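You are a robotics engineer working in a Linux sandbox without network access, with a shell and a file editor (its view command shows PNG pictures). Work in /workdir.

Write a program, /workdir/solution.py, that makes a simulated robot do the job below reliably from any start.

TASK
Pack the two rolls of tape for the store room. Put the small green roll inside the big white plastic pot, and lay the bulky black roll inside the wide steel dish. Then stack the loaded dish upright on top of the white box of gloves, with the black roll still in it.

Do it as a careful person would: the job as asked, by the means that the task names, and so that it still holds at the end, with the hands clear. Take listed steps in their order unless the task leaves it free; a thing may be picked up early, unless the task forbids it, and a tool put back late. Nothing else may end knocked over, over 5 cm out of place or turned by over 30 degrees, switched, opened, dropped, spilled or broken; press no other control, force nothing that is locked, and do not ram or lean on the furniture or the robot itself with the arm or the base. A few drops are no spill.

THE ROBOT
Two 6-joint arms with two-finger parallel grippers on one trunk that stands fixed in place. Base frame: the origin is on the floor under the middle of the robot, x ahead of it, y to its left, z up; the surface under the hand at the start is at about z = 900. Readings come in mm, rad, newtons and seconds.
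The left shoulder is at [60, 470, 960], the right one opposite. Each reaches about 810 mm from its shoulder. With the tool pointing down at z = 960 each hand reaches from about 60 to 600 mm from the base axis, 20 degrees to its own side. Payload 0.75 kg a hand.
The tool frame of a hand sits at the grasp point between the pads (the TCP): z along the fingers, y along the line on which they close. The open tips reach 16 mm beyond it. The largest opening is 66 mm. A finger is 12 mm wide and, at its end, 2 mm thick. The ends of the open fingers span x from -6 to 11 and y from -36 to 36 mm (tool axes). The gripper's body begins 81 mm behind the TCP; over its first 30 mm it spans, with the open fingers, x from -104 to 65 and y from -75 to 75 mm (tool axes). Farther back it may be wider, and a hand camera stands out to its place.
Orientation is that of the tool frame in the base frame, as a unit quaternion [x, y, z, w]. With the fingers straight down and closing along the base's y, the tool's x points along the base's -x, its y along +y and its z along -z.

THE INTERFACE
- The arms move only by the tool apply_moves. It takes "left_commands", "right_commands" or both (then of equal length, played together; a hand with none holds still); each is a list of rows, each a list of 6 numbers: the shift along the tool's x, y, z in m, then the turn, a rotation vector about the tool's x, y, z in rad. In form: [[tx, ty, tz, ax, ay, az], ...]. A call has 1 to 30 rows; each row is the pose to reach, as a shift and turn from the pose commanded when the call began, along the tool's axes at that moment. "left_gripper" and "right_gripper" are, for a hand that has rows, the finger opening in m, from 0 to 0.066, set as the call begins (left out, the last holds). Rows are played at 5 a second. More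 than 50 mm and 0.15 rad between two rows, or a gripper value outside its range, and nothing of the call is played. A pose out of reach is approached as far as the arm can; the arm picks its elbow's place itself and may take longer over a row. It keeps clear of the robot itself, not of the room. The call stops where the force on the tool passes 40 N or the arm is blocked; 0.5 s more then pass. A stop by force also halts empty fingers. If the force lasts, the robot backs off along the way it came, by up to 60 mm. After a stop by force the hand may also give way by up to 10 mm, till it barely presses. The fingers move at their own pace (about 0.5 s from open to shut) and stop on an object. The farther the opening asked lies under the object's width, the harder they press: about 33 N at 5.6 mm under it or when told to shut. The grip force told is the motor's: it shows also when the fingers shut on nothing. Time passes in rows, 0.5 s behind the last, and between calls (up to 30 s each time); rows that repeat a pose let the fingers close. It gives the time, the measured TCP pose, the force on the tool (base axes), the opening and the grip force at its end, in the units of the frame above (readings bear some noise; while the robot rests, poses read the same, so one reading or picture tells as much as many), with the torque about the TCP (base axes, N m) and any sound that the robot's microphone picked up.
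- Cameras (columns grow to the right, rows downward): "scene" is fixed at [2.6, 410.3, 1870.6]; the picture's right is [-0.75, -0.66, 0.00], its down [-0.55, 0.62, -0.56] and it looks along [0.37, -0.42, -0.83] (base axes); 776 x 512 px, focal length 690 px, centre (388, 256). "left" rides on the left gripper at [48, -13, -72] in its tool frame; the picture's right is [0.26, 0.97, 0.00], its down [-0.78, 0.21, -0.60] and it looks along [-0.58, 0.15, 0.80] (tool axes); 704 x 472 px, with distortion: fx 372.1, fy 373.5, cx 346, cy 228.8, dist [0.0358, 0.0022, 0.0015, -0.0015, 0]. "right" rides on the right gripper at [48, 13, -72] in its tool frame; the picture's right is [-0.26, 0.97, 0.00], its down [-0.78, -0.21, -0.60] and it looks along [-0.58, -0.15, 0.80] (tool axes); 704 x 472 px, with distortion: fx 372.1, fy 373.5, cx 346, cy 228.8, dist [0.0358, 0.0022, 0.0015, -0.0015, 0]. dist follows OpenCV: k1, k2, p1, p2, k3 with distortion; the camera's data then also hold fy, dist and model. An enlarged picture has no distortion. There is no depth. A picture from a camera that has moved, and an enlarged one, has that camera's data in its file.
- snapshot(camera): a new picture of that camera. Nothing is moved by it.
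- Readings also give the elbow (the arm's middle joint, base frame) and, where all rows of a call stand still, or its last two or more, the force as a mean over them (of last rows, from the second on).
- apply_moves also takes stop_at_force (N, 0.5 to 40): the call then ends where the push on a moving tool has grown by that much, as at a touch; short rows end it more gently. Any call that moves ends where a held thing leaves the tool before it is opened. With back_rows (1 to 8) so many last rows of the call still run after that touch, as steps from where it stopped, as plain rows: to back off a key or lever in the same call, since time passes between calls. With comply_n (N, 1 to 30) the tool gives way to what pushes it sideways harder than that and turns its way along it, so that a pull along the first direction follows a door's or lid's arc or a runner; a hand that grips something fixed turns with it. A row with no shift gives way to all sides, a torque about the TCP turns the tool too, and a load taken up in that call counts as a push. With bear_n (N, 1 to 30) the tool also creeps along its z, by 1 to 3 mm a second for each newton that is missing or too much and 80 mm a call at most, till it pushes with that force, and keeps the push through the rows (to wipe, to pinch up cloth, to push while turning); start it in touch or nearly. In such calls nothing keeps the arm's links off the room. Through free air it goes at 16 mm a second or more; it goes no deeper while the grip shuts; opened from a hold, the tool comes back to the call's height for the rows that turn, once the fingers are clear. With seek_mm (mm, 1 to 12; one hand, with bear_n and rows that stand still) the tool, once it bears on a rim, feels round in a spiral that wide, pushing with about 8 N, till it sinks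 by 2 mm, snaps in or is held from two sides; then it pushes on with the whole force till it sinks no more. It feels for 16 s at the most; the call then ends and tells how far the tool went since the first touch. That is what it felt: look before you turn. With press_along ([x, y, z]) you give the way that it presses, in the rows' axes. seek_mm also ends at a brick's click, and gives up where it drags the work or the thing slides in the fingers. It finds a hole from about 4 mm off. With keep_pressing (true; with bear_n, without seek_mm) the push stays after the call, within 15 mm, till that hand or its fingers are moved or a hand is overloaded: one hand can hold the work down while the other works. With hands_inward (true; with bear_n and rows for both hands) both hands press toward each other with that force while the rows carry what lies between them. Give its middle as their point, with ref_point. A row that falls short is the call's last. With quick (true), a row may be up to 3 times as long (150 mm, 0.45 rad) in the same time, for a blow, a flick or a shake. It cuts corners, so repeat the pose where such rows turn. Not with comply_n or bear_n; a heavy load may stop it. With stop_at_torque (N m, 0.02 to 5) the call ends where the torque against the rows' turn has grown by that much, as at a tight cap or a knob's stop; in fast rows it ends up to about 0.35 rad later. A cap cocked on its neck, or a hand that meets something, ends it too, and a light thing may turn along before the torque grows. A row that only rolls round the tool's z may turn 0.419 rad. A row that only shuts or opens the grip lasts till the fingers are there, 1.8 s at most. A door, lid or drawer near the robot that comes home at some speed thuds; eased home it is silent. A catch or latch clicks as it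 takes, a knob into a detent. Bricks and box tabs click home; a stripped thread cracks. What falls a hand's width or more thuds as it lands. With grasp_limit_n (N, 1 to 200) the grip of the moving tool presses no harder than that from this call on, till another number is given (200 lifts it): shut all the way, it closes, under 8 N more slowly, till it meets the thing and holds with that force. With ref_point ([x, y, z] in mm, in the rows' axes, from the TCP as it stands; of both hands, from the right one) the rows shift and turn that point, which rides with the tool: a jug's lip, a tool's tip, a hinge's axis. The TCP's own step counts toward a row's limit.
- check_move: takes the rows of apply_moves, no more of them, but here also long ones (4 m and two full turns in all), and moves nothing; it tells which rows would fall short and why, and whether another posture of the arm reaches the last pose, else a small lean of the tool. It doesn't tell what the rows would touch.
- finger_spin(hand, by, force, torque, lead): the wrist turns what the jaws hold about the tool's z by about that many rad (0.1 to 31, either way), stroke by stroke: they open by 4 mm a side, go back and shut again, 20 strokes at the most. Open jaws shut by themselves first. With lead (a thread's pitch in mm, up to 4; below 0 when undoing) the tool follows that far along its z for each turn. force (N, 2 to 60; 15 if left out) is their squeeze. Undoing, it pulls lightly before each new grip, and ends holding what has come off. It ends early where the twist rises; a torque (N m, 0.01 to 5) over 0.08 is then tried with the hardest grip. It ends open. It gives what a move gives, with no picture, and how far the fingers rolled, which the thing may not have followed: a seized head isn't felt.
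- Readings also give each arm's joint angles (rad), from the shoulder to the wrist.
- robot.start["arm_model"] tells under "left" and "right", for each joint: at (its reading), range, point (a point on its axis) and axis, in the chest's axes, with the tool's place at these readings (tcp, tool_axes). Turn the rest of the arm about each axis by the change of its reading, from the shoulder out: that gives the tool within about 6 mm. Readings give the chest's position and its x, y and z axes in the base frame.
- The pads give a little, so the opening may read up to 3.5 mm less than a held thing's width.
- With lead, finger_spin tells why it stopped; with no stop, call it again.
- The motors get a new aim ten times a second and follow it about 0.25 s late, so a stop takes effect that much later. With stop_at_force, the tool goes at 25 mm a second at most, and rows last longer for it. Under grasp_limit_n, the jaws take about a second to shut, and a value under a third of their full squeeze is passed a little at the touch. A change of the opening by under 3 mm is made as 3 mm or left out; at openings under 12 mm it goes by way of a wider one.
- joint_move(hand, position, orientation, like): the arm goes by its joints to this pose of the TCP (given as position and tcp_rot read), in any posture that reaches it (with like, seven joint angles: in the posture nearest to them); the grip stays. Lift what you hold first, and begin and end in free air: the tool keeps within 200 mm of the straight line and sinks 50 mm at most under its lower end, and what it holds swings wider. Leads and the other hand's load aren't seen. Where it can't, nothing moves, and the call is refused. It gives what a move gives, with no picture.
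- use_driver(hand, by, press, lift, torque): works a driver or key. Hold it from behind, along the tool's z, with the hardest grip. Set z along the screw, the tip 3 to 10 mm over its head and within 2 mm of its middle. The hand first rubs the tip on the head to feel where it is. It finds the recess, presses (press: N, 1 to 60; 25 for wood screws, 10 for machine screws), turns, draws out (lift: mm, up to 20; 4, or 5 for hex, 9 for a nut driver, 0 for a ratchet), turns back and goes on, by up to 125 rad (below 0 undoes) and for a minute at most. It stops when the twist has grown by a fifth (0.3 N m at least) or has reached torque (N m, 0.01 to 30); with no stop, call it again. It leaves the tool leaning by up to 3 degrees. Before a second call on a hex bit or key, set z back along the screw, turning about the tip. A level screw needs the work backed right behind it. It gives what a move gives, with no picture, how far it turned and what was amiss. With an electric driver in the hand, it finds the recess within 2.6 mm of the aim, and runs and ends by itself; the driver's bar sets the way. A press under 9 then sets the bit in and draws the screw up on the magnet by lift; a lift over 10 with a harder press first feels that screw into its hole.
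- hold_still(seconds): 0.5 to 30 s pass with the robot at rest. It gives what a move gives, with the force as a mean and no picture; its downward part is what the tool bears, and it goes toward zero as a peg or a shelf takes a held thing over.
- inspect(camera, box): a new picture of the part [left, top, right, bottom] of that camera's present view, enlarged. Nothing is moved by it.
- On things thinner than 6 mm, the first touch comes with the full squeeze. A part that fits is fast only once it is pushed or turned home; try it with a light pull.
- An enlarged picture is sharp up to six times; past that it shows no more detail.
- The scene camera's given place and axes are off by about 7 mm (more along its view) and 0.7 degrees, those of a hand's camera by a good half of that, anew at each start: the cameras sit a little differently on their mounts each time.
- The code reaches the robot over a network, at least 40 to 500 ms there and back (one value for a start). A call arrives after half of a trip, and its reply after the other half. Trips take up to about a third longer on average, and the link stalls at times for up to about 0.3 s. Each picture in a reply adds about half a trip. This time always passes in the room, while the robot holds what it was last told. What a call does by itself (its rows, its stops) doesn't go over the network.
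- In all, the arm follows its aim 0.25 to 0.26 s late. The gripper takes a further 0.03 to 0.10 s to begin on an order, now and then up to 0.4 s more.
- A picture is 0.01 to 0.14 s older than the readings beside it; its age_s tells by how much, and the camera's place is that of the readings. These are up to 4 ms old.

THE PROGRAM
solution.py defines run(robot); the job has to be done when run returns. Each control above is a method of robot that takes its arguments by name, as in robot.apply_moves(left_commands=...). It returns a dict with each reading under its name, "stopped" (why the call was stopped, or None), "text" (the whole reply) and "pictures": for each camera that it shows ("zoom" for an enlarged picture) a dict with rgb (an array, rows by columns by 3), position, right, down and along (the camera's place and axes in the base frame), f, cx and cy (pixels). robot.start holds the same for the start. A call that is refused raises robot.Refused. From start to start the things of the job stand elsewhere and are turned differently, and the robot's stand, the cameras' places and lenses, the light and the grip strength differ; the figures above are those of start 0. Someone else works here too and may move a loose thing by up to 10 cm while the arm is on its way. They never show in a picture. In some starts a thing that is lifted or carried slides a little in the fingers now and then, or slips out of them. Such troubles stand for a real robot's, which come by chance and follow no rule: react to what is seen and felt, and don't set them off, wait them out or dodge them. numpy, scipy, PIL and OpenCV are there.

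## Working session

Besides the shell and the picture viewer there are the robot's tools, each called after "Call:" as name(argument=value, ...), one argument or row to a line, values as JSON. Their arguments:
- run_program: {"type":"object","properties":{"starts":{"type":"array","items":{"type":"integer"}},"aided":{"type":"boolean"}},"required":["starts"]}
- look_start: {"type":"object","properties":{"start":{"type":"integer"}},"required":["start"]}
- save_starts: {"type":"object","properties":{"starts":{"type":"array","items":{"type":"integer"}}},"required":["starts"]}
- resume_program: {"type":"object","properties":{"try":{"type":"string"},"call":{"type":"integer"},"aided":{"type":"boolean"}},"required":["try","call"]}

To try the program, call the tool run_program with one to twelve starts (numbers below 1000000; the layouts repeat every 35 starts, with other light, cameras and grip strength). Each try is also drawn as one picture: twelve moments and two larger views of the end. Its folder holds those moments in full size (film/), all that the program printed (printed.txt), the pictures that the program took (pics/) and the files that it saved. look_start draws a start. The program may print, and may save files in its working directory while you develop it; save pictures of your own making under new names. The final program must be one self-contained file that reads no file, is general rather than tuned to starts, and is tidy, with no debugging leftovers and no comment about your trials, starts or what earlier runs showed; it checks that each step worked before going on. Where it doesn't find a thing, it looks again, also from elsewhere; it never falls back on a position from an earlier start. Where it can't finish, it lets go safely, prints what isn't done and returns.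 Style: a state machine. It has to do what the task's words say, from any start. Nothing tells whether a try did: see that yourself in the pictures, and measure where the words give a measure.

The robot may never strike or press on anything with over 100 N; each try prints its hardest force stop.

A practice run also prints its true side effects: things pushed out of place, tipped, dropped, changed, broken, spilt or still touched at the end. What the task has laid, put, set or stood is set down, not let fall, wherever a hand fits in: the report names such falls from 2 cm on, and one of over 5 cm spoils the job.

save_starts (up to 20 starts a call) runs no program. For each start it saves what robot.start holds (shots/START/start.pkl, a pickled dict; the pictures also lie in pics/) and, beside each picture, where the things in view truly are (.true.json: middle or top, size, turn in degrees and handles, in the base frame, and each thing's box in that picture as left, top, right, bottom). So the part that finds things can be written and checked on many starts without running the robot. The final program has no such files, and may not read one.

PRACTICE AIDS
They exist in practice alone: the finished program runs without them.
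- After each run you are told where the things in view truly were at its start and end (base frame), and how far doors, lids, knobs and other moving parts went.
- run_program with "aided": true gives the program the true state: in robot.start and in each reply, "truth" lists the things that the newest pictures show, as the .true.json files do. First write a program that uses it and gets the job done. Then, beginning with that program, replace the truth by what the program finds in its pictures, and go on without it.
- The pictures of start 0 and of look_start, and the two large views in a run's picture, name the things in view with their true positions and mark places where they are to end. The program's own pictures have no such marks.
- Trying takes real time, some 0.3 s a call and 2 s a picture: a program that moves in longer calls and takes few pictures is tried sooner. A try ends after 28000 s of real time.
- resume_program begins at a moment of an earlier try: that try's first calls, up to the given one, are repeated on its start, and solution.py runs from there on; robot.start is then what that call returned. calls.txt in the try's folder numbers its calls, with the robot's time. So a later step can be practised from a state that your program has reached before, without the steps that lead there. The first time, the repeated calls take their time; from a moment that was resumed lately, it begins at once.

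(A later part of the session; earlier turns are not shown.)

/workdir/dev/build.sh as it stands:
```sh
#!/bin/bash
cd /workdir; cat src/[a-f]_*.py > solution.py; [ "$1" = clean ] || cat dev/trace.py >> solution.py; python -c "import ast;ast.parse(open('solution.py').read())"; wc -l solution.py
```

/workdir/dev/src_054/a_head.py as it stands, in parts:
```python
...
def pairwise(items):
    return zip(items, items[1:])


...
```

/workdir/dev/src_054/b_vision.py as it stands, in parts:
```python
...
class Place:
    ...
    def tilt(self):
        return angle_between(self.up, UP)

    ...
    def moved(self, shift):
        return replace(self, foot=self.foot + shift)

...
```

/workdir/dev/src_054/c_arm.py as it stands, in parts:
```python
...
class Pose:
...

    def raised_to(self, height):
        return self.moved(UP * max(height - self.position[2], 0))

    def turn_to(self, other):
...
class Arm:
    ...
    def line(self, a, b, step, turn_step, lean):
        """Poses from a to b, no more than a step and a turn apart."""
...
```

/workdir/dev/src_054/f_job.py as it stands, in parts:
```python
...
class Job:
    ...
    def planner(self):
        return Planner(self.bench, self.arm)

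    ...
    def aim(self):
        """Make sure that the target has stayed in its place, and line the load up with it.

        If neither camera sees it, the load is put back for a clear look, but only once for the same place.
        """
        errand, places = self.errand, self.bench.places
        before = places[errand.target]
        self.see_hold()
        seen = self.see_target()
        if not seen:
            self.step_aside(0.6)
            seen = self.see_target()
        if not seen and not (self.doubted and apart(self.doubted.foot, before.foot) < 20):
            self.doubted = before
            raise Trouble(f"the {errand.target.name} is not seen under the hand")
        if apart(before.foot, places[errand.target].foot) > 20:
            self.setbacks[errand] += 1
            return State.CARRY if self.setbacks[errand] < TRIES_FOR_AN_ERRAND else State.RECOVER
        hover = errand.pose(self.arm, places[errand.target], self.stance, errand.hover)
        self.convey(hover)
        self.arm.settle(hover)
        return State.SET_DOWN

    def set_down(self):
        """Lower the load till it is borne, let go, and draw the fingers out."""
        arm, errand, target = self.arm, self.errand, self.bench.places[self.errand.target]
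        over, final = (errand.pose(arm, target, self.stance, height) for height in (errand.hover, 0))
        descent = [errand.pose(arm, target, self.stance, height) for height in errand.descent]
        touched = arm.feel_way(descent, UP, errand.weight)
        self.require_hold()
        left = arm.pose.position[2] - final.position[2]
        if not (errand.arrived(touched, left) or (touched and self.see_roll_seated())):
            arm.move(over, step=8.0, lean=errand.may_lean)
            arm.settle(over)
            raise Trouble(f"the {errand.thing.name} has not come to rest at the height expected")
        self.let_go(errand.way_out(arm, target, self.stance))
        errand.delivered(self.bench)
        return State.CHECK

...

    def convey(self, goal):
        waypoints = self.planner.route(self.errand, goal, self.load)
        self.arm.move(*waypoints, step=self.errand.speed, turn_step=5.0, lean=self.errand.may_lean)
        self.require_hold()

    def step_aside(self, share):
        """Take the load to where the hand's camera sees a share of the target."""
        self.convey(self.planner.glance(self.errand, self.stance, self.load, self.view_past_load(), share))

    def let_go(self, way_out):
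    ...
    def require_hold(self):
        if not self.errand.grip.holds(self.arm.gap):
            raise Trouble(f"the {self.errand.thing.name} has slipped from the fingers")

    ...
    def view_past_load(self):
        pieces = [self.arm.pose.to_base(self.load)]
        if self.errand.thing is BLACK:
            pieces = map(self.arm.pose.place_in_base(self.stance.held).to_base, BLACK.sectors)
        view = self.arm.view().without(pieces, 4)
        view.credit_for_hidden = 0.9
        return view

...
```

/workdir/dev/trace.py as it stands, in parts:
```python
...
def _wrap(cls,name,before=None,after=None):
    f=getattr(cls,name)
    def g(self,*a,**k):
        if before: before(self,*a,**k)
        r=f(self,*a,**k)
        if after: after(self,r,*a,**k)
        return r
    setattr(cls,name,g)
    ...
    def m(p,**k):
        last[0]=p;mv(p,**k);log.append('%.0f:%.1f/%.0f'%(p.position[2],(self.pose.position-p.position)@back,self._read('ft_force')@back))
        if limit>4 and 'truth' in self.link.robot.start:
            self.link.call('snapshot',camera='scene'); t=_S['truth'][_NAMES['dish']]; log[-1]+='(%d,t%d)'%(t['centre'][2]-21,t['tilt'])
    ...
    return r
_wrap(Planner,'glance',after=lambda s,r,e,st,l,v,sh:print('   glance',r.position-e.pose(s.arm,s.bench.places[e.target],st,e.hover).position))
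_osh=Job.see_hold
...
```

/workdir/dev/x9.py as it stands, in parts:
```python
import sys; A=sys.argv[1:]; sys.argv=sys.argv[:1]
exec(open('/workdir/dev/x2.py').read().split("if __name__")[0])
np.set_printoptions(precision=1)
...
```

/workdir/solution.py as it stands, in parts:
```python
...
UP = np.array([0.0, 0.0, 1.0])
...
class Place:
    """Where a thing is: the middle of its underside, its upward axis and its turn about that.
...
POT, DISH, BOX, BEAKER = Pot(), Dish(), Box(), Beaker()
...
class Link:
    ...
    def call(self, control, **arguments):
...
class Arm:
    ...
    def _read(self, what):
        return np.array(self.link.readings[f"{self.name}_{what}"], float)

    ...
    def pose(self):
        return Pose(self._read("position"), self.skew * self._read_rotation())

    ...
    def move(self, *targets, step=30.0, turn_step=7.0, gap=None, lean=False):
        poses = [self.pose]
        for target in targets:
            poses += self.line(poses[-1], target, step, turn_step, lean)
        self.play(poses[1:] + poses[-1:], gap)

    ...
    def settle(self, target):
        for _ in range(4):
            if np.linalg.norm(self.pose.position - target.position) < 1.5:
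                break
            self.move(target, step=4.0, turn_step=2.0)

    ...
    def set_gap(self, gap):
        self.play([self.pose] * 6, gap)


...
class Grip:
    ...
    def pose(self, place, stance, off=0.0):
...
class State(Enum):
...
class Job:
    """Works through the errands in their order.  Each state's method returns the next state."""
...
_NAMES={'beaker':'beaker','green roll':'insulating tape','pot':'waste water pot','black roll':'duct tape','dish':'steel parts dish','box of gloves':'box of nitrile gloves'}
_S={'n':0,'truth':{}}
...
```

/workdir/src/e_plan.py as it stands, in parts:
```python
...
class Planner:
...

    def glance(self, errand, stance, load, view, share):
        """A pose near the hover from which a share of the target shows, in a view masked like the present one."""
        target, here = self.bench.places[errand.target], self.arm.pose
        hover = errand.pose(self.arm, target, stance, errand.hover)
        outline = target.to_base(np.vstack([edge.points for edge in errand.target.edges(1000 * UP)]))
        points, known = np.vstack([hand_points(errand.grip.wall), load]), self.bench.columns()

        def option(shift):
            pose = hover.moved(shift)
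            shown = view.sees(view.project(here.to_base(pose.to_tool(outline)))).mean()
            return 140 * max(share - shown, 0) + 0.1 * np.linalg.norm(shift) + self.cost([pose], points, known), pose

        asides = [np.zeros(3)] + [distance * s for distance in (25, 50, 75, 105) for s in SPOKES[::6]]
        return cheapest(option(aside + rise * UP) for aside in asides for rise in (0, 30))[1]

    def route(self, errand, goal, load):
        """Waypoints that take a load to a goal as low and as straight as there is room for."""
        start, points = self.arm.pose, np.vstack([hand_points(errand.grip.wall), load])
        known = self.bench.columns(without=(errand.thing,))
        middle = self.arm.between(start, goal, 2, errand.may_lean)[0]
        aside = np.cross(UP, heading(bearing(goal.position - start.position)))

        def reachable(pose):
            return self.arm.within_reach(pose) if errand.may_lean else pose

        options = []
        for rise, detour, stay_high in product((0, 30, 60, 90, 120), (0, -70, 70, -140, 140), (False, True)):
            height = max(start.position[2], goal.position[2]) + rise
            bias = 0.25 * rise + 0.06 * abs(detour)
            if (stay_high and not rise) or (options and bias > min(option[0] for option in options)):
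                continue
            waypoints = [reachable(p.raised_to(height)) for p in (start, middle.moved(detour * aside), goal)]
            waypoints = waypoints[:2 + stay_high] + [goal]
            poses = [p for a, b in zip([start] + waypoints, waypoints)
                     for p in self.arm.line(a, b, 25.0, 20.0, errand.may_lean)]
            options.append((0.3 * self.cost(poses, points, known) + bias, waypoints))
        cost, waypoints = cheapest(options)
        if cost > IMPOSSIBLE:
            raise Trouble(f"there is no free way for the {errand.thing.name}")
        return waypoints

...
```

```bash
cd /workdir; cat src/d_bench.py
```

```text
# ------------------------------------------------------------------------------------- bench

WORK_AREA = np.array([(x, y, BENCH_Z + 20) for x in range(260, 661, 50) for y in range(-480, 481, 60)])


class Bench:
    """Where the things are, kept up to date with the scene camera.

    That camera's mounting is uncertain, so it is shifted till it agrees with the working hand.
    """

    def __init__(self, link, arms):
        self.link, self.arms = link, arms
        self.places = {}
        self.in_scene, self.first_seen, self.found_by_hand = {}, {}, set()
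        self.not_there, self.failed_grasps = [], []
        self.shift, self.paired, self.packed = np.zeros(3), False, False
        self.clutter = self.glass = np.zeros((0, 4))
        self.scene = View(link.robot.start["pictures"]["scene"])

    @property
    def dish_loaded(self):
        roll, dish = self.places.get(BLACK), self.places.get(DISH)
        return bool(roll and dish and apart(roll.foot, dish.foot) < 60)

    def on_box(self, place, along=BOX.length / 2, across=BOX.width / 2, rise=25):
        """Tells whether a place lies within some distances of the middle of the box's top."""
        box = self.places.get(BOX)
        offset = box.rotation.inv().apply(place.foot - box.at(BOX.height)) if box else np.inf
        return (np.abs(offset) < (along, across, rise)).all()

    def below(self, point):
        """Where a thing would stand if it fell straight down from a point."""
        place = Place(point, UP).standing_at(BENCH_Z + BOX.height)
        return place if self.on_box(place) else place.standing_at(BENCH_Z)

    def looks_of(self, shape):
        return BLACK_FACE if shape is BLACK and self.dish_loaded else shape

    def forget(self, *shapes):
        for shape in shapes:
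            self.places.pop(shape, None)
            self.in_scene.pop(shape, None)
            self.found_by_hand.discard(shape)

    def columns(self, without=()):
        """The known things as upright cylinders."""
        columns = [np.zeros((0, 4))]
        for shape, place in self.places.items():
            if shape not in without:
                middles = place.to_base(shape.columns[:, :3] * (1, 1, 0))
                columns.append(np.column_stack([middles[:, :2], shape.columns[:, 2],
                                                place.foot[2] + shape.columns[:, 3]]))
        return np.vstack(columns)

    def in_front_of(self, shape, place, eye):
        """The other things that may hide part of a thing from an eye."""
        def distance(s, p):
            return np.linalg.norm(p.at(s.height) - eye)

        return [p.to_base(s.hull) for s, p in self.places.items()
                if s is not shape and (s, shape) != (DISH, BLACK) and place.foot[2] < p.foot[2] + s.height - 15
                and (distance(s, p) < distance(shape, place) or (s, shape) == (BLACK, DISH))]

    def pair(self, shape, by_hand):
        """Shift the scene camera, and all that it has seen, so that it sees a thing where the hand does.

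        Unless the camera sees the thing at this moment, a wide difference means that the thing was moved.
        """
        in_view = shape in self.refresh([shape])
        if shape in self.in_scene:
            error = (by_hand.foot - self.in_scene[shape].foot) * (1, 1, 0)
            if np.linalg.norm(self.shift + error) < 48 and (in_view or not self.paired or np.linalg.norm(error) < 22):
                self.shift, self.paired = self.shift + error, True
                self.in_scene, self.first_seen = ({s: p.moved(error) for s, p in places.items()}
                                                  for places in (self.in_scene, self.first_seen))
                self.clutter, self.glass = self.clutter + (*error, 0), self.glass + (*error, 0)
                self.places.update(self.in_scene)
            else:
                del self.in_scene[shape]
        self.places[shape] = by_hand

    def refresh(self, shapes, load=()):
        """Check that things are still in their places and search for those that are not; gives those seen."""
        self.scene = View(self.link.call("snapshot", camera="scene")["pictures"]["scene"])
        self.scene.origin += self.shift
        robot = [solid for arm in self.arms for solid in arm.solids(arm.pose)] + list(load)
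        seen = []
        for shape in shapes:
            if self._sight(robot, shape):
                seen.append(shape)
            self._keep_packed(seen)
        if self.dish_loaded and self.places[BLACK] is self.in_scene.get(BLACK):
            floor = self.places[DISH].foot[2] + DISH.floor
            self.places[BLACK] = self.in_scene[BLACK] = self._along_sight(self.places[BLACK], BLACK, floor)
        return seen

    def map_clutter(self):
        """Find what else stands about.  In front of the nearest thing, the bench's edge would pass for clutter."""
        view = self.scene.without([solid for arm in self.arms for solid in arm.solids(arm.pose)], 20)
        front = min([400.0] + [place.foot[0] for place in self.places.values()])
        self.clutter = clutter(self._without_known(view), front)
        self.map_glass(view)

    def map_glass(self, view):
        view = self._without_known(view)
        for place in survey(view, BEAKER):
            fit = locate(view, BEAKER, place, 6, 4.0, 1.0)
            if fit and fit.quality > 0.6 and fit.seen > 0.25 and self._has_room(BEAKER, fit):
                self.glass = BEAKER.columns + (*fit.at(BEAKER.height)[:2], 0, BENCH_Z)
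                return

    def hidden_by(self, arm, pose):
        """The share of the work area and of the known things that an arm would hide from the scene camera."""
        points = np.vstack([WORK_AREA, *(place.to_base(shape.hull) for shape, place in self.places.items())])
        return 1 - self.scene.without(arm.solids(pose), 25).sees(self.scene.project(points)).mean()

    def _sight(self, robot, shape):
        """Bring the place of one thing up to date; tells whether the scene camera sees it there."""
        known = self.in_scene.get(shape) or self.places.get(shape)
        fit = known and self._fit(self.scene, robot, shape, known, 10 if shape in self.in_scene else 30)
        if not (fit and fit.quality > 0.55 and fit.seen > 0.3):
            fit = self._search(robot, shape, known)
        if not fit:
            if known and self._should_show(robot, shape, known):
                self.forget(shape)
            return False
        if not known or fit.seen > 0.6 or (fit.quality > 0.7 and apart(fit.foot, known.foot) > 30):
            self._note(shape, fit)
            return True
        return apart(fit.foot, known.foot) <= 15

    def _keep_packed(self, seen):
        """Once the roll is packed in the dish, either tells where the other is, until a hand sees otherwise."""
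        guides = {BLACK, DISH} & set(seen) or {BLACK, DISH} & set(self.places)
        if not self.packed or self.dish_loaded or len(guides) != 1:
            return
        self.forget(*{BLACK, DISH} - guides)
        if DISH in guides:
            self.places[BLACK] = self.places[DISH].moved(DISH.floor * UP)
        else:
            level = BENCH_Z + BOX.height * (self.places[BLACK].foot[2] > BENCH_Z + 40)
            self.places[DISH] = self._along_sight(self.places[BLACK], BLACK, level + DISH.floor).standing_at(level)

    def _without_known(self, view):
        return view.without([place.to_base(shape.hull) for shape, place in self.places.items()], 8)

    def _masked(self, view, robot, shape, place):
        return view.without(robot, 8 if self.paired else 15).without(self.in_front_of(shape, place, view.origin), 2)

    def _should_show(self, robot, shape, place):
        """Tells whether the scene camera would see a thing that has stayed in its place."""
        if shape in self.found_by_hand or (shape is BOX and any(map(self.on_box, self.places.values()))):
            return False
        view = self._masked(self.scene, robot, shape, place)
        return view.sees(view.project(place.to_base(shape.hull[shape.hull[:, 2] > 0]))).mean() > 0.7

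    def _fit(self, view, robot, shape, near, span):
        fit = locate(self._masked(view, robot, shape, near), self.looks_of(shape), replace(near, up=UP), span, 4.0, 0.7)
        return fit and self._along_sight(replace(fit, up=UP), shape, near.foot[2])

    def _along_sight(self, place, shape, height):
        """The place that looks the same to the scene camera, but stands at another height."""
        sight = place.at(shape.height) - self.scene.origin
        return place.moved(sight * (height - place.foot[2]) / sight[2])

    def _zoom(self, shape, place):
        pixels = self.scene.project(place.to_base(shape.hull))
        size = np.array(self.scene.usable.shape[::-1])
        half = size * min(max(0.75 * (np.ptp(pixels, axis=0) / size).max(), 0.09), 0.45)
        middle = np.clip((pixels.min(axis=0) + pixels.max(axis=0)) / 2, half, size - half)
        box = [int(v) for v in (*(middle - half), *(middle + half))]
        view = View(self.link.call("inspect", camera="scene", box=box)["pictures"]["zoom"], self.scene.white)
        view.origin += self.shift
        return view

    def _has_room(self, shape, place):
        """Tells whether a candidate keeps clear of the known things on its own level."""
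        nested = (BLACK, DISH) if shape in (BLACK, DISH) else (shape,)
        stacked = [s for s, p in self.places.items() if abs(p.foot[2] - place.foot[2]) > 40]
        return room(place.at(15)[None], self.columns(without=(*nested, *stacked)))[0] > 0.5 * shape.radius

    def _search(self, robot, shape, known):
        """Look for a thing all over the bench and on the box, and make sure of it in an enlarged picture."""
        view, candidates = self.scene.without(robot, 8), []
        if shape is DISH and BLACK in self.places:
            view = view.without([self.places[BLACK].to_base(BLACK.hull)], 2)
        for height in [BENCH_Z] + [BENCH_Z + BOX.height] * (shape in (GREEN, BLACK, DISH)):
            for place in survey(view, BLACK_FACE if shape is BLACK else shape, height):
                place = self._resting(shape, place)
                if place and self._has_room(shape, place):
                    candidates.append(self._fit(self.scene, robot, shape, place, 6))
        best = None
        for place in sorted(filter(None, candidates), key=lambda p: -p.quality)[:3]:
            if place.quality > 0.3 and not (best and best.quality > 0.72):
                fit = self._fit(self._zoom(shape, place), robot, shape, place, 10)
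                if fit and self._credible(shape, fit, known) and not (best and best.quality > fit.quality):
                    best = fit
        return best

    def _credible(self, shape, fit, known):
        """A fit has to be a better one far from the known place, half hidden, or where a hand has looked in vain."""
        in_vain = any(s is shape and apart(p.foot, fit.foot) < 25 for s, p in self.not_there)
        unlikely = apart(known.foot, fit.foot) > 150 if known else fit.seen < 0.5
        return fit.seen > 0.3 and fit.quality > (0.75 if in_vain or unlikely else 0.58)

    def doubt(self, shape):
        """A hand has looked for a thing in vain, so drop its place, and distrust a weak fit there from now on."""
        place = self.places[shape]
        if place is self.in_scene.get(shape) and place.quality < 0.75:
            self.not_there.append((shape, place))
        if shape in (BLACK, DISH) and self.dish_loaded:
            self.forget(BLACK, DISH)
            self.packed = False
        self.forget(shape)

    def _resting(self, shape, place):
        """A candidate at the height of what would bear it there, or None where it would float."""
        if shape is BLACK and DISH in self.places:
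            inside = self._along_sight(place, shape, self.places[DISH].foot[2] + DISH.floor)
            if apart(inside.foot, self.places[DISH].foot) < 20:
                return inside
        borne = place.foot[2] < BENCH_Z + 20 or self.on_box(place, BOX.length / 2 - 20, BOX.width / 2 - 20)
        return place if borne else None

    def _note(self, shape, fit):
        self.first_seen.setdefault(shape, fit)
        self.found_by_hand.discard(shape)
        before = self.in_scene.get(shape) or self.places.get(shape)
        if shape not in self.in_scene or apart(fit.foot, before.foot) > 6:
            self.in_scene[shape] = fit
        if before is None or apart(fit.foot, before.foot) > 6:
            self.places[shape] = fit
```

```bash
cd /workdir; python - <<'E'
import glob,re,numpy as np,collections
cnt=collections.Counter(); n=0
for f in sorted(glob.glob('runs/0[2-5]*_start*/trace.txt')):
    if int(f.split('/')[1][:3])<28: continue
    txt=open(f).read(); n+=1
    for name in ('box of gloves','pot'):
        P=[np.array(m.group(1).split(),float)[:2] for m in re.finditer(r'(?:scene|hand|confirm) '+name+r' \[([-\d. ]+)\] tilt[\d.]+ q(?:0\.[7-9]|1)',txt)]
        if P and max(np.linalg.norm(p-P[0]) for p in P)>48: cnt[name]+=1; print(f,name,P[0],max(P,key=lambda p:np.linalg.norm(p-P[0]))) if name!='pot' else 0
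print(n,cnt)
E
```

```text
runs/030_start12/trace.txt box of gloves [518.4  34.3] [590.3   4.3]
runs/030_start4208/trace.txt box of gloves [668.7  57.3] [579.2  58.2]
runs/046_start20027/trace.txt box of gloves [525.   75.9] [453.8  67.9]
runs/047_start20080/trace.txt box of gloves [571.3 115.7] [510.9  54.5]
143 Counter({'pot': 4, 'box of gloves': 4})
```

```bash
cd /workdir; for r in 030_start12 030_start4208 046_start20027 047_start20080; do echo == $r; grep -n "box of gloves \[\|^\[.*dish \(left\|right\)" runs/$r/trace.txt | cut -c1-130 | head -14; done
```

```text
== 030_start12
91:[143] t217 SEARCH dish right 
92:   [145] hand box of gloves [687.4  16.2 900. ] tilt0.0 q0.17 o0.39 s0.14 near [694.  18. 900.]  TRUE [590.0, 20.0] z900.0 t0
93:   [145] hand box of gloves [678.8  23.1 900.2] tilt0.2 q0.10 o0.33 s0.16 near [664.  36. 900.]  TRUE [590.0, 20.0] z900.0 t0
94:   [145] hand box of gloves [343.5 118.4 888. ] tilt3.0 q0.07 o0.20 s0.17 near [354.  92. 900.]  TRUE [590.0, 20.0] z900.0 t0
95:   [147] hand box of gloves [518.4  34.3 929.6] tilt6.2 q0.91 o0.91 s0.62 near [566.  30. 900.]  TRUE [590.0, 20.0] z900.0 t0
96:   [147] hand box of gloves [460.1  35.7 909.3] tilt2.9 q0.86 o0.88 s0.43 near [468.  36. 900.]  TRUE [590.0, 20.0] z900.0 t0
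97:   [147] hand box of gloves [571.3  34.1 892.4] tilt2.7 q0.71 o0.71 s0.74 near [548.  54. 900.]  TRUE [590.0, 20.0] z900.0 t0
99:   [153] hand box of gloves [587.9  28.4 886.8] tilt1.7 q0.89 o0.89 s0.74 near [578.  30. 900.]  TRUE [590.0, 20.0] z900.0 t0
100:   [153] hand box of gloves [576.2  31.1 908.4] tilt4.8 q0.78 o0.78 s0.71 near [578.  68. 900.]  TRUE [590.0, 20.0] z900.0 t0
101:   [153] hand box of gloves [491.   31.1 889. ] tilt3.6 q0.33 o0.41 s0.62 near [486.  36. 900.]  TRUE [590.0, 20.0] z900.0 t0
102:   [155] hand box of gloves [588.1  30.3 901. ] tilt3.5 q0.74 o0.74 s0.87 near [587.3  19.4 890. ]  TRUE [590.0, 20.0] z900.0 
103:[155] t302 SURVEY dish left 
104:   scene box of gloves [586.3  16.3 898.2] tilt0.0 q0.97 o0.97 s1.00  TRUE [590.0, 20.0] z900.0 t0
106:[157] t310 PREVIEW dish right 
== 030_start4208
107:[169] t352 SEARCH dish right 
108:   [171] hand box of gloves [651.5  93.9 908.4] tilt4.9 q0.26 o0.44 s0.24 near [670.  98. 900.]  TRUE [641.0, 59.0] z900.0 t0
109:   [171] hand box of gloves [781.2 644.2 884.5] tilt1.7 q0.09 o0.32 s0.92 near [754. 632. 900.]  TRUE [641.0, 59.0] z900.0 t0
110:   [171] hand box of gloves [665.  113.5 889.4] tilt2.4 q0.16 o0.37 s0.24 near [646. 128. 900.]  TRUE [641.0, 59.0] z900.0 t0
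111:   [173] hand box of gloves [668.7  57.3 914.9] tilt2.6 q0.82 o0.82 s1.00 near [688.  54. 900.]  TRUE [641.0, 59.0] z900.0 t0
112:   [173] hand box of gloves [579.2  58.2 905.8] tilt12.0 q0.71 o0.71 s0.86 near [590.  66. 900.]  TRUE [641.0, 59.0] z900.0 t0
113:   [173] hand box of gloves [685.2 -24.8 906.7] tilt5.3 q0.42 o0.69 s0.68 near [700. -30. 900.]  TRUE [641.0, 59.0] z900.0 t0
114:   [175] hand box of gloves [647.4  58.3 897.9] tilt1.2 q0.71 o0.71 s0.97 near [656.5  63.1 894.8]  TRUE [641.0, 59.0] z900.0 
115:[175] t404 SURVEY dish left 
116:   scene box of gloves [640.5  65.5 895.5] tilt0.0 q0.99 o0.99 s1.00  TRUE [641.0, 59.0] z900.0 t0
118:[177] t412 PREVIEW dish left 
119:   [179] hand box of gloves [650.6  57.8 897.8] tilt1.3 q0.69 o0.69 s0.88 near [640.5  65.5 895.5]  TRUE [641.0, 59.0] z900.0 
121:[180] t420 PICK dish left 
135:[202] t461 CARRY dish left Stance(azimuth=30, side=1, pitch=-36)
== 046_start20027
7:   scene box of gloves [525.   75.9 900. ] tilt0.0 q0.90 o0.90 s0.47 
110:[161] t310 PREVIEW dish left 
111:   [164] hand box of gloves [540.9  69.5 894.5] tilt1.1 q0.91 o0.91 s0.80 near [532.9  79.3 900. ] 
112:   [167] hand box of gloves [537.9  71.4 894. ] tilt0.6 q0.92 o0.92 s0.83 near [537.3  71.  893. ] 
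113:   [170] hand box of gloves [539.3  68.6 893.8] tilt1.1 q0.86 o0.86 s0.88 near [540.   70.2 894.9] 
115:[171] t342 PICK dish left 
133:[201] t400 CARRY dish left Stance(azimuth=120, side=-1, pitch=12)
136:[205] t408 AIM dish left 
137:   [206] confirm box of gloves [535.8  69.8 895.7] tilt0.1 q0.61 o0.61 s0.26 aim [537.2  65.3 896. ] 28 
139:[211] t417 SET_DOWN dish left Stance(azimuth=105, side=-1, pitch=12)
143:[225] t439 CHECK dish left 
152:[234] t462 RECOVER dish left 
153:[235] t467 SURVEY dish left 
157:[238] t472 PREVIEW dish left 
== 047_start20080
6:   scene box of gloves [571.3 115.7 900. ] tilt0.0 q0.86 o0.86 s0.58 
33:   scene box of gloves [510.9  54.5 900. ] tilt0.0 q0.89 o0.89 s0.94 
77:[120] t221 PREVIEW dish left 
78:   [123] hand box of gloves [517.5  61.  895.2] tilt1.1 q0.95 o0.95 s0.83 near [524.6  62.2 900. ] 
79:   [125] zoom box of gloves [532.3  57.1 900. ] tilt0.0 q0.37 o0.62 s0.20
82:[125] t234 PICK dish left 
86:   [130] zoom box of gloves [542.9  72.6 900. ] tilt0.0 q0.37 o0.40 s0.33
95:[145] t276 CARRY dish left Stance(azimuth=135, side=1, pitch=0)
98:[148] t282 AIM dish left 
99:   [149] confirm box of gloves [517.   55.  894.9] tilt0.1 q0.78 o0.78 s0.26 aim [513.3  59.2 896. ] 28 
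101:[151] t286 SET_DOWN dish left Stance(azimuth=135, side=1, pitch=0)
105:[163] t304 CHECK dish left 
108:[166] t307 FINISH dish left 
```

```bash
cd /workdir; python - <<'E'
import glob,re,numpy as np
out=[]
for f in sorted(glob.glob('runs/05*_start*/trace.txt'))+sorted(glob.glob('runs/04[6-9]*_start*/trace.txt')):
    txt=open(f).read()
    for m in re.finditer(r'CARRY dish.*\n(?:   [^g].*\n)*   glance \[(.*)\]\n   hold gap \S+ \[(.*?)\].*\n(?:.*\n){0,12}?\[\d+\] t\d+ SET_DOWN dish.*\n   feel \w+ (\d+):(.*)',txt):
        g=np.array(m.group(1).split(),float); p=np.array(m.group(2).split(),float); z33=float(m.group(3))
        steps=re.findall(r'(\d+):(-?[\d.]+)/',m.group(3)+':'+m.group(4))
        zend=float(steps[-1][0])+float(steps[-1][1])
        out.append((p[2]-(z33+9+g[2]), zend-(z33-33)))
a=np.array(out); print(len(a)); print('z error at glance',np.round(np.sort(a[:,0]))); print('height at touch',np.round(np.sort(a[:,1])))
E
```

```text
65
z error at glance [ 2.  3.  3.  4.  5.  5.  5.  6.  7.  7.  7.  9. 11. 12. 12. 12. 12. 12.
 12. 13. 13. 14. 14. 15. 15. 16. 16. 17. 17. 18. 18. 18. 19. 19. 19. 19.
 20. 20. 21. 22. 22. 22. 23. 23. 24. 24. 24. 24. 24. 25. 25. 26. 26. 26.
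 27. 27. 28. 28. 28. 28. 28. 28. 29. 29. 31.]
height at touch [-6. -6. -6. -3. -3. -3. -2. -2. -1. -1. -1. -1. -1. -0. -0.  0.  0.  0.
  0.  0.  0.  0.  0.  1.  1.  1.  1.  1.  1.  1.  2.  2.  2.  2.  2.  2.
  2.  2.  2.  2.  2.  3.  3.  3.  3.  4.  4.  4.  5.  5.  5.  5.  5.  6.
  6.  7.  7.  7.  7.  9. 11. 12. 13. 16. 20.]
```

```bash
cd /workdir; cat > dev/inj_collapse.py <<'E'

# let the loaded dish pry itself out of a weakened grip at several heights
_H=[85,100,115,135]
def _car(self):
    if self.errand.thing is not DISH: return _ocar(self)
    a=self.arm; h=_H.pop(0); z=self.origin.foot[2]+h
    goal=self.errand.grip.pose(Place(self.origin.foot+h*UP,UP),self.stance)
    a.move(goal,step=14.0); a.settle(goal)
    self.link.call('snapshot',camera='scene'); t=_S['truth'][_NAMES['dish']]; c0=np.array(t['centre'])
    print('   W height',h,'true',c0-(0,0,921),'tilt',t['tilt'],replace(self.stance,held=None),'grip %.0f'%a._read('grip_force'))
    for k in range(2): self.link.call('apply_moves',**{a.name+'_commands':[[0.,0,0,0,0,0]]*6,a.name+'_gripper':0.0,'grasp_limit_n':(8,4)[k]})
    self.link.call('apply_moves',**{a.name+'_commands':[[0.,0,0,0,0,0]]*6,a.name+'_gripper':0.02,'grasp_limit_n':200})
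    a.set_gap(0.0)
    _S['truth'].pop(_NAMES['black roll'],None)
    self.link.call('snapshot',camera='scene'); t=_S['truth'][_NAMES['dish']]; k=_S['truth'].get(_NAMES['black roll'])
    print('   W  -> dish',np.array(t['centre'])-(*c0[:2],921),'tilt',t['tilt'],'roll',k and (np.array(k['centre'])-t['centre'],k['tilt']))
    if not _H or not k or k['tilt']>45 or t['tilt']>45 or k['centre'][2]<900: return State.END
    return State.RECOVER
_ocar=Job.carry
Job.carry=_car
_oi=Job.__init__
def _i(self,robot):
    _oi(self,robot); self.done.add(self.errands[0])
Job.__init__=_i
E
dev/build.sh; cat dev/inj_collapse.py >> solution.py
```

```text
2121 solution.py
```

Call:
run_program(
  starts=[7002,7012,4234,7013],
  aided=true,
)

```text
start 7002: the program ran to its end; ended at 399 s after 238 calls; force stops 0; side effects: parts dish was dropped, not set down; duct tape was dropped, not set down; duct tape was let fall 10 cm into its place; steel parts dish was let fall 10 cm into its place; picture: runs/058_start7002/film.png
truly, at the start (base frame, mm): insulating tape middle [435.0, 306.0, 909.0], turned 162.0 degrees; waste water pot middle [289.0, 227.0, 965.0], turned 8.0 degrees; duct tape middle [315.0, -313.0, 924.0], turned -7.0 degrees; parts dish top [311.0, -38.0, 914.0], turned -32.0 degrees; steel parts dish middle [311.0, -38.0, 921.0], turned -32.0 degrees; box of nitrile gloves middle [540.0, 70.0, 933.0], turned -90.0 degrees; coarse filter middle [565.0, -455.0, 950.0], turned -99.0 degrees; absolute filter middle [545.0, -360.0, 950.0], turned -86.0 degrees; beaker middle [550.0, 400.0, 947.0], turned -90.0 degrees; salt pot middle [570.0, 510.0, 930.0], turned -90.0 degrees; weighing dish middle [530.0, 615.0, 912.0], turned -90.0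 degrees; clogged filter middle [570.0, -270.0, 950.0], turned -77.0 degrees; memory card middle [530.0, -180.0, 902.0], turned -78.0 degrees; flask of salt water middle [690.0, 390.0, 972.0], turned -90.0 degrees
truly, at the end (base frame, mm): insulating tape middle [435.0, 306.0, 909.0], turned 162.0 degrees; waste water pot middle [289.0, 227.0, 965.0], turned 8.0 degrees; duct tape middle [243.0, 43.0, 938.0], turned 22.0 degrees; parts dish top [247.0, 43.0, 914.0], turned -31.0 degrees; steel parts dish middle [247.0, 43.0, 921.0], turned -31.0 degrees; box of nitrile gloves middle [540.0, 70.0, 933.0], turned -90.0 degrees; memory card middle [530.0, -180.0, 902.0], turned -78.0 degrees; coarse filter middle [565.0, -455.0, 950.0], turned -99.0 degrees; top drawer middle [477.0, -150.0, 777.0], slid to 0.0 (shut 0.0, open 475.0); rubber stamp middle [630.0, -40.0, 939.0], turned -90.0 degrees
truly, parts that move: top drawer slides from 0 (shut) to 475 (open) mm: 0 at the start, 0 to 0 on the way, 0 at the end; fan speed dial turns from -120 (shut) to 120 (open) degrees: -120 at the start, -120 to -120 on the way, -120 at the end; generator switch turns from -12 (shut) to 12 (open) degrees: -12 at the start, -12 to -12 on the way, -12 at the end; fan switch turns from -12 (shut) to 12 (open) degrees: -12 at the start, -12 to -12 on the way, -12 at the end; second drawer slides from 0 (shut) to 475 (open) mm: 0 at the start, 0 to 0 on the way, 0 at the end; generator head turns from 0 (shut) to 100 (open) degrees: -0 at the start, -0 to -0 on the way, -0 at the end; cleaner spray trigger turns from 0 (shut) to 20 (open) degrees: -0 at the start, -0 to -0 on the way, -0 at the end
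While laying the black roll inside the dish: the black roll is no longer under the hand.
Not done: stacking the loaded dish on the box of gloves.

start 7012: the program ran to its end; ended at 321 s after 194 calls; force stops 0; side effects: duct tape tipped; parts dish on the floor; duct tape on the floor; parts dish was dropped, not set down; picture: runs/058_start7012/film.png
truly, at the start (base frame, mm): insulating tape middle [532.0, 198.0, 909.0], turned 94.0 degrees; waste water pot middle [354.0, 190.0, 965.0], turned -149.0 degrees; duct tape middle [402.0, -264.0, 924.0], turned -85.0 degrees; parts dish top [405.0, -67.0, 914.0], turned -166.0 degrees; steel parts dish middle [405.0, -67.0, 921.0], turned -166.0 degrees; box of nitrile gloves middle [590.0, 20.0, 933.0], turned -90.0 degrees; absolute filter middle [595.0, -410.0, 950.0], turned -86.0 degrees; coarse filter middle [615.0, -505.0, 950.0], turned -99.0 degrees; weighing dish middle [580.0, 565.0, 912.0], turned -90.0 degrees; beaker middle [600.0, 350.0, 947.0], turned -90.0 degrees; salt pot middle [620.0, 460.0, 930.0], turned -90.0 degrees; clogged filter middle [620.0, -320.0, 950.0], turned -77.0 degrees; spare jar middle [480.0, 800.0, 939.0], turned -90.0 degrees
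truly, at the end (base frame, mm): insulating tape middle [532.0, 198.0, 909.0], turned 94.0 degrees; waste water pot middle [354.0, 190.0, 965.0], turned -149.0 degrees; duct tape middle [327.0, 6.0, 57.0], turned -1.0 degrees; steel parts dish middle [269.0, -222.0, 21.0], turned 115.0 degrees; box of nitrile gloves middle [590.0, 20.0, 933.0], turned -90.0 degrees; absolute filter middle [595.0, -410.0, 950.0], turned -86.0 degrees; coarse filter middle [615.0, -505.0, 950.0], turned -99.0 degrees; memory card middle [580.0, -230.0, 902.0], turned -78.0 degrees; top drawer middle [527.0, -200.0, 777.0], slid to 0.0 (shut 0.0, open 475.0); clogged filter middle [620.0, -320.0, 950.0], turned -77.0 degrees; rubber stamp middle [680.0, -90.0, 939.0], turned -90.0 degrees
truly, parts that move: top drawer slides from 0 (shut) to 475 (open) mm: 0 at the start, 0 to 0 on the way, 0 at the end; generator switch turns from -12 (shut) to 12 (open) degrees: -12 at the start, -12 to -12 on the way, -12 at the end; fan speed dial turns from -120 (shut) to 120 (open) degrees: -120 at the start, -120 to -120 on the way, -120 at the end; second drawer slides from 0 (shut) to 475 (open) mm: 0 at the start, 0 to 0 on the way, 0 at the end; fan switch turns from -12 (shut) to 12 (open) degrees: -12 at the start, -12 to -12 on the way, -12 at the end; generator head turns from 0 (shut) to 100 (open) degrees: -0 at the start, -0 to -0 on the way, -0 at the end; cleaner spray trigger turns from 0 (shut) to 20 (open) degrees: -0 at the start, -0 to -0 on the way, -0 at the end
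While laying the black roll inside the dish: the black roll is no longer under the hand.
Not done: stacking the loaded dish on the box of gloves.

start 4234: the program ran to its end; ended at 446 s after 242 calls; force stops 0; side effects: parts dish was dropped, not set down; steel parts dish was let fall 10 cm into its place; picture: runs/058_start4234/film.png
truly, at the start (base frame, mm): insulating tape middle [439.0, 377.0, 909.0], turned -119.0 degrees; waste water pot middle [390.0, 186.0, 965.0], turned 95.0 degrees; duct tape middle [331.0, -153.0, 924.0], turned 72.0 degrees; parts dish top [390.0, 20.0, 914.0], turned -90.0 degrees; steel parts dish middle [390.0, 20.0, 921.0], turned -90.0 degrees; box of nitrile gloves middle [540.0, 120.0, 933.0], turned -90.0 degrees; coarse filter middle [565.0, -405.0, 950.0], turned -99.0 degrees; absolute filter middle [545.0, -310.0, 950.0], turned -86.0 degrees; clogged filter middle [570.0, -220.0, 950.0], turned -77.0 degrees
truly, at the end (base frame, mm): waste water pot middle [391.0, 195.0, 965.0], turned 92.0 degrees; duct tape middle [270.0, 111.0, 938.0], turned 121.0 degrees; parts dish top [273.0, 107.0, 914.0], turned -57.0 degrees; steel parts dish middle [273.0, 107.0, 921.0], turned -57.0 degrees; box of nitrile gloves middle [540.0, 120.0, 933.0], turned -90.0 degrees; coarse filter middle [565.0, -405.0, 950.0], turned -99.0 degrees; absolute filter middle [545.0, -310.0, 950.0], turned -86.0 degrees; memory card middle [530.0, -130.0, 902.0], turned -78.0 degrees; rubber stamp middle [630.0, 10.0, 939.0], turned -90.0 degrees; clogged filter middle [570.0, -220.0, 950.0], turned -77.0 degrees; top drawer middle [477.0, -100.0, 777.0], slid to 0.0 (shut 0.0, open 475.0)
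truly, parts that move: top drawer slides from 0 (shut) to 475 (open) mm: 0 at the start, 0 to 0 on the way, 0 at the end; fan speed dial turns from -120 (shut) to 120 (open) degrees: -120 at the start, -120 to -120 on the way, -120 at the end; generator switch turns from -12 (shut) to 12 (open) degrees: -12 at the start, -12 to -12 on the way, -12 at the end; fan switch turns from -12 (shut) to 12 (open) degrees: -12 at the start, -12 to -12 on the way, -12 at the end; second drawer slides from 0 (shut) to 475 (open) mm: 0 at the start, 0 to 0 on the way, 0 at the end; generator head turns from 0 (shut) to 100 (open) degrees: -0 at the start, -0 to -0 on the way, -0 at the end
While stacking the loaded dish on the box of gloves: the left arm was stopped: stopped in row 6 (left hand): the held thing left the tool; the commanded pose is now the measured one.
Not done: stacking the loaded dish on the box of gloves.

start 7013: the program ran to its end; ended at 240 s after 168 calls; force stops 0; side effects: parts dish tipped; duct tape tipped; parts dish is still touched; duct tape is still touched; parts dish was dropped, not set down; steel parts dish was let fall 9 cm into its place; picture: runs/058_start7013/film.png
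truly, at the start (base frame, mm): insulating tape middle [528.0, 178.0, 909.0], turned 162.0 degrees; waste water pot middle [346.0, 124.0, 965.0], turned 60.0 degrees; duct tape middle [293.0, -243.0, 924.0], turned 88.0 degrees; parts dish top [361.0, -70.0, 914.0], turned -111.0 degrees; steel parts dish middle [361.0, -70.0, 921.0], turned -111.0 degrees; box of nitrile gloves middle [540.0, -30.0, 933.0], turned -90.0 degrees; absolute filter middle [545.0, -460.0, 950.0], turned -86.0 degrees; weighing dish middle [530.0, 515.0, 912.0], turned -90.0 degrees; coarse filter middle [565.0, -555.0, 950.0], turned -99.0 degrees; clogged filter middle [570.0, -370.0, 950.0], turned -77.0 degrees; salt pot middle [570.0, 410.0, 930.0], turned -90.0 degrees; beaker middle [550.0, 300.0, 947.0], turned -90.0 degrees; spare jar middle [430.0, 750.0, 939.0], turned -90.0 degrees; memory card middle [530.0, -280.0, 902.0], turned -78.0 degrees; stirring spoon middle [590.0, 660.0, 907.0], turned -83.0 degrees
truly, at the end (base frame, mm): insulating tape middle [528.0, 178.0, 909.0], turned 162.0 degrees; waste water pot middle [346.0, 124.0, 965.0], turned 60.0 degrees; duct tape middle [89.0, -319.0, 888.0], turned -14.0 degrees; parts dish top [200.0, -145.0, 891.0], turned -75.0 degrees; steel parts dish middle [193.0, -145.0, 894.0], turned -75.0 degrees; box of nitrile gloves middle [540.0, -30.0, 933.0], turned -90.0 degrees; spare jar middle [430.0, 750.0, 939.0], turned -90.0 degrees; memory card middle [530.0, -280.0, 902.0], turned -78.0 degrees; top drawer middle [477.0, -250.0, 777.0], slid to 0.0 (shut 0.0, open 475.0); ink pad middle [350.0, 900.0, 908.0], turned -90.0 degrees; weighing dish middle [530.0, 515.0, 912.0], turned -90.0 degrees; clogged filter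 middle [570.0, -370.0, 950.0], turned -77.0 degrees; lab oven heat dial middle [559.0, 825.0, 972.0], turned to 0.0 degrees (shut 0.0, open 270.0); rubber stamp middle [630.0, -140.0, 939.0], turned -90.0 degrees; stirring spoon middle [590.0, 660.0, 907.0], turned -83.0 degrees; memory card middle [620.0, -265.0, 902.0], turned -107.0 degrees
truly, parts that move: lab oven heat dial turns from 0 (shut) to 270 (open) degrees: 0 at the start, 0 to 0 on the way, 0 at the end; top drawer slides from 0 (shut) to 475 (open) mm: 0 at the start, 0 to 0 on the way, 0 at the end; generator switch turns from -12 (shut) to 12 (open) degrees: -12 at the start, -12 to -12 on the way, -12 at the end; second drawer slides from 0 (shut) to 475 (open) mm: 0 at the start, 0 to 0 on the way, 0 at the end; fan switch turns from -12 (shut) to 12 (open) degrees: -12 at the start, -12 to -12 on the way, -12 at the end; generator head turns from 0 (shut) to 100 (open) degrees: -0 at the start, -0 to -0 on the way, -0 at the end
Not done: stacking the loaded dish on the box of gloves.
```

```bash
cd /workdir; for s in 7002 7012 4234 7013; do echo == $s; grep "W \|STOP" runs/058_start$s/trace.txt | cut -c1-150; done
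```

```text
== 7002
[8] t11 PREVIEW black roll right 
[28] t60 PREVIEW black roll right 
[83] t147 PREVIEW dish left 
   W height 85 true [317. -34.  92.] tilt 5 Stance(azimuth=120, side=1, pitch=0) grip 33
   W  -> dish [-12.  20.  37.] tilt 45 roll (array([  8., -12.,  10.]), 45)
[123] t213 PREVIEW dish left 
   W height 100 true [299. -14. 107.] tilt 4 Stance(azimuth=135, side=-1, pitch=0) grip 33
   STOP stopped in row 1 (left hand): the held thing left the tool; the commanded pose is now the measured one
   W  -> dish [-23.  26.   0.] tilt 0 roll (array([-1.,  0., 17.]), 0)
[165] t280 PREVIEW dish left 
   W height 115 true [274.  14. 120.] tilt 5 Stance(azimuth=135, side=-1, pitch=0) grip 33
   W  -> dish [-2.  2.  0.] tilt 0 roll (array([-1., -4., 17.]), 0)
[202] t343 PREVIEW dish left 
   W height 135 true [272.  15. 140.] tilt 2 Stance(azimuth=135, side=-1, pitch=0) grip 34
   STOP stopped in row 5 (left hand): the held thing left the tool; the commanded pose is now the measured one
   W  -> dish [-25.  28.   0.] tilt 0 roll (array([-4.,  0., 17.]), 0)
== 7012
[6] t0 PREVIEW black roll right 
[23] t36 PREVIEW black roll right 
[79] t121 PREVIEW dish left 
   W height 85 true [407. -66.  91.] tilt 1 Stance(azimuth=165, side=-1, pitch=-36) grip 26
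   STOP stopped in row 6 (left hand): the held thing left the tool; the commanded pose is now the measured one
   STOP stopped in row 1 (left hand): the held thing left the tool; the commanded pose is now the measured one
   W  -> dish [-43.  -7.   0.] tilt 0 roll (array([-2.,  1., 17.]), 0)
[117] t186 PREVIEW dish left 
   W height 100 true [364. -72.  98.] tilt 3 Stance(azimuth=165, side=-1, pitch=-36) grip 26
   STOP stopped in row 6 (left hand): the held thing left the tool; the commanded pose is now the measured one
   W  -> dish [-44.  -2.   0.] tilt 0 roll (array([-1., -3., 17.]), 0)
[157] t256 PREVIEW dish left 
   W height 115 true [321. -73. 121.] tilt 5 Stance(azimuth=150, side=-1, pitch=-36) grip 26
   STOP stopped in row 3 (left hand): the held thing left the tool; the commanded pose is now the measured one
   W  -> dish [ -52. -149. -900.] tilt 0 roll (array([ 58., 228.,  36.]), 90)
== 4234
[12] t11 PREVIEW black roll right 
[86] t122 PREVIEW dish left 
   STOP stopped in row 6 (left hand): the held thing left the tool; the commanded pose is now the measured one
[120] t197 PREVIEW dish left 
   W height 100 true [361.  29. 105.] tilt 4 Stance(azimuth=135, side=-1, pitch=12) grip 23
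   STOP stopped in row 5 (left hand): the held thing left the tool; the commanded pose is now the measured one
   W  -> dish [-25.  36.   0.] tilt 0 roll (array([ 2., -2., 17.]), 0)
[163] t283 PREVIEW dish left 
   W height 115 true [335.  67. 122.] tilt 6 Stance(azimuth=150, side=-1, pitch=0) grip 23
   STOP stopped in row 5 (left hand): the held thing left the tool; the commanded pose is now the measured one
   W  -> dish [-35.  13.   0.] tilt 0 roll (array([ 1., -2., 17.]), 0)
[209] t376 PREVIEW dish left 
   W height 135 true [302.  80. 141.] tilt 6 Stance(azimuth=135, side=-1, pitch=0) grip 23
   STOP stopped in row 5 (left hand): the held thing left the tool; the commanded pose is now the measured one
   W  -> dish [-29.  27.   0.] tilt 0 roll (array([-3.,  4., 17.]), 0)
== 7013
[7] t10 PREVIEW black roll right 
[54] t68 PREVIEW dish right 
   W height 85 true [365. -73.  81.] tilt 7 Stance(azimuth=210, side=-1, pitch=24) grip 22
   STOP stopped in row 2 (right hand): the held thing left the tool; the commanded pose is now the measured one
   W  -> dish [-46.  -7.   0.] tilt 0 roll (array([ 1., -3., 17.]), 0)
[96] t124 PREVIEW dish right 
   W height 100 true [321. -83. 100.] tilt 2 Stance(azimuth=210, side=-1, pitch=24) grip 22
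   STOP stopped in row 6 (right hand): the held thing left the tool; the commanded pose is now the measured one
   W  -> dish [-55. -27.   0.] tilt 0 roll (array([-1.,  3., 17.]), 0)
[137] t194 PREVIEW dish right 
   W height 115 true [ 266. -110.  119.] tilt 4 Stance(azimuth=225, side=-1, pitch=24) grip 21
   STOP stopped in row 6 (right hand): the held thing left the tool; the commanded pose is now the measured one
   W  -> dish [-73. -35. -27.] tilt 63 roll (array([-104., -174.,   -6.]), 90)
```

```bash
cd /workdir; cp -r src dev/src_057; python - <<'E'
import sys; sys.path.insert(0,'/workdir/dev'); from sub import *
sub(A,'''    def raised_to(self, height):
        return self.moved(UP * max(height - self.position[2], 0))
''','''    def at_height(self, height):
        return self.moved(UP * (height - self.position[2]))

    def raised_to(self, height):
        return self.at_height(max(height, self.position[2]))
''')
sub(P,'''    def glance(self, errand, stance, load, view, share):
        """A pose near the hover from which a share of the target shows, in a view masked like the present one."""
        target, here = self.bench.places[errand.target], self.arm.pose
        hover = errand.pose(self.arm, target, stance, errand.hover)
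''','''    def glance(self, errand, hover, load, view, share):
        """A pose near the hover from which a share of the target shows, in a view masked like the present one."""
        target, here = self.bench.places[errand.target], self.arm.pose
''')
sub(P,'''    def route(self, errand, goal, load):
        """Waypoints that take a load to a goal as low and as straight as there is room for."""
''','''    def route(self, errand, goal, load, level):
        """Waypoints that take a load to a goal, as little above a level and as straight as there is room for."""
''')
sub(P,'''            height = max(start.position[2], goal.position[2]) + rise
''','''            height = max(start.position[2], level) + rise
''')
sub(P,'''            waypoints = [reachable(p.raised_to(height)) for p in (start, middle.moved(detour * aside), goal)]
            waypoints = waypoints[:2 + stay_high] + [goal]
''','''            waypoints = [reachable(p.at_height(height)) for p in (start, middle.moved(detour * aside), goal)]
            waypoints = waypoints[:3 if stay_high or height < goal.position[2] else 2] + [goal]
''')
sub(J,'''    def convey(self, goal):
        waypoints = self.planner.route(self.errand, goal, self.load)
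        self.arm.move(*waypoints, step=self.errand.speed, turn_step=5.0, lean=self.errand.may_lean)
        self.require_hold()

    def step_aside(self, share):
        """Take the load to where the hand's camera sees a share of the target."""
        self.convey(self.planner.glance(self.errand, self.stance, self.load, self.view_past_load(), share))
''','''    def convey(self, goal, level=None):
        """Carry the load low, and in short stages, since the soft joints would let it drift in a long one."""
        arm, errand = self.arm, self.errand
        waypoints = self.planner.route(errand, goal, self.load, level or goal.position[2])
        stages = [p for a, b in pairwise([arm.pose] + waypoints) for p in arm.line(a, b, 90.0, 60.0, errand.may_lean)]
        for stage in stages:
            if stage is stages[-1] or np.linalg.norm(stage.position - arm.pose.position) > 20:
                arm.move(stage, step=errand.speed, turn_step=5.0, lean=errand.may_lean)
        self.require_hold()

    def hover(self):
        return self.errand.pose(self.arm, self.bench.places[self.errand.target], self.stance, self.errand.hover)

    def step_aside(self, share):
        """Take the load to where the hand's camera sees a share of the target."""
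        hover = self.hover()
        self.convey(self.planner.glance(self.errand, hover, self.load, self.view_past_load(), share), hover.position[2])
''')
sub(J,'''        hover = errand.pose(self.arm, places[errand.target], self.stance, errand.hover)
        self.convey(hover)
''','''        hover = self.hover()
        self.convey(hover)
''')
sub(J,'''        over, final = (errand.pose(arm, target, self.stance, height) for height in (errand.hover, 0))
''','''        over, final = self.hover(), errand.pose(arm, target, self.stance, 0)
''')
sub(T,'''lambda s,r,e,st,l,v,sh:print('   glance',r.position-e.pose(s.arm,s.bench.places[e.target],st,e.hover).position))''','''lambda s,r,e,h,l,v,sh:print('   glance',r.position-h.position))
def _mv(s,r,*t,**k):
    if _sys._getframe(2).f_code.co_name=='convey': print('   stage',t[0].position,'err',s.pose.position-t[0].position,'gap %.1f'%s.gap)
_wrap(Arm,'move',after=_mv)''')
E
grep -n "raised_to" src/*.py | wc -l; dev/build.sh
```

```text
4
2135 solution.py
```

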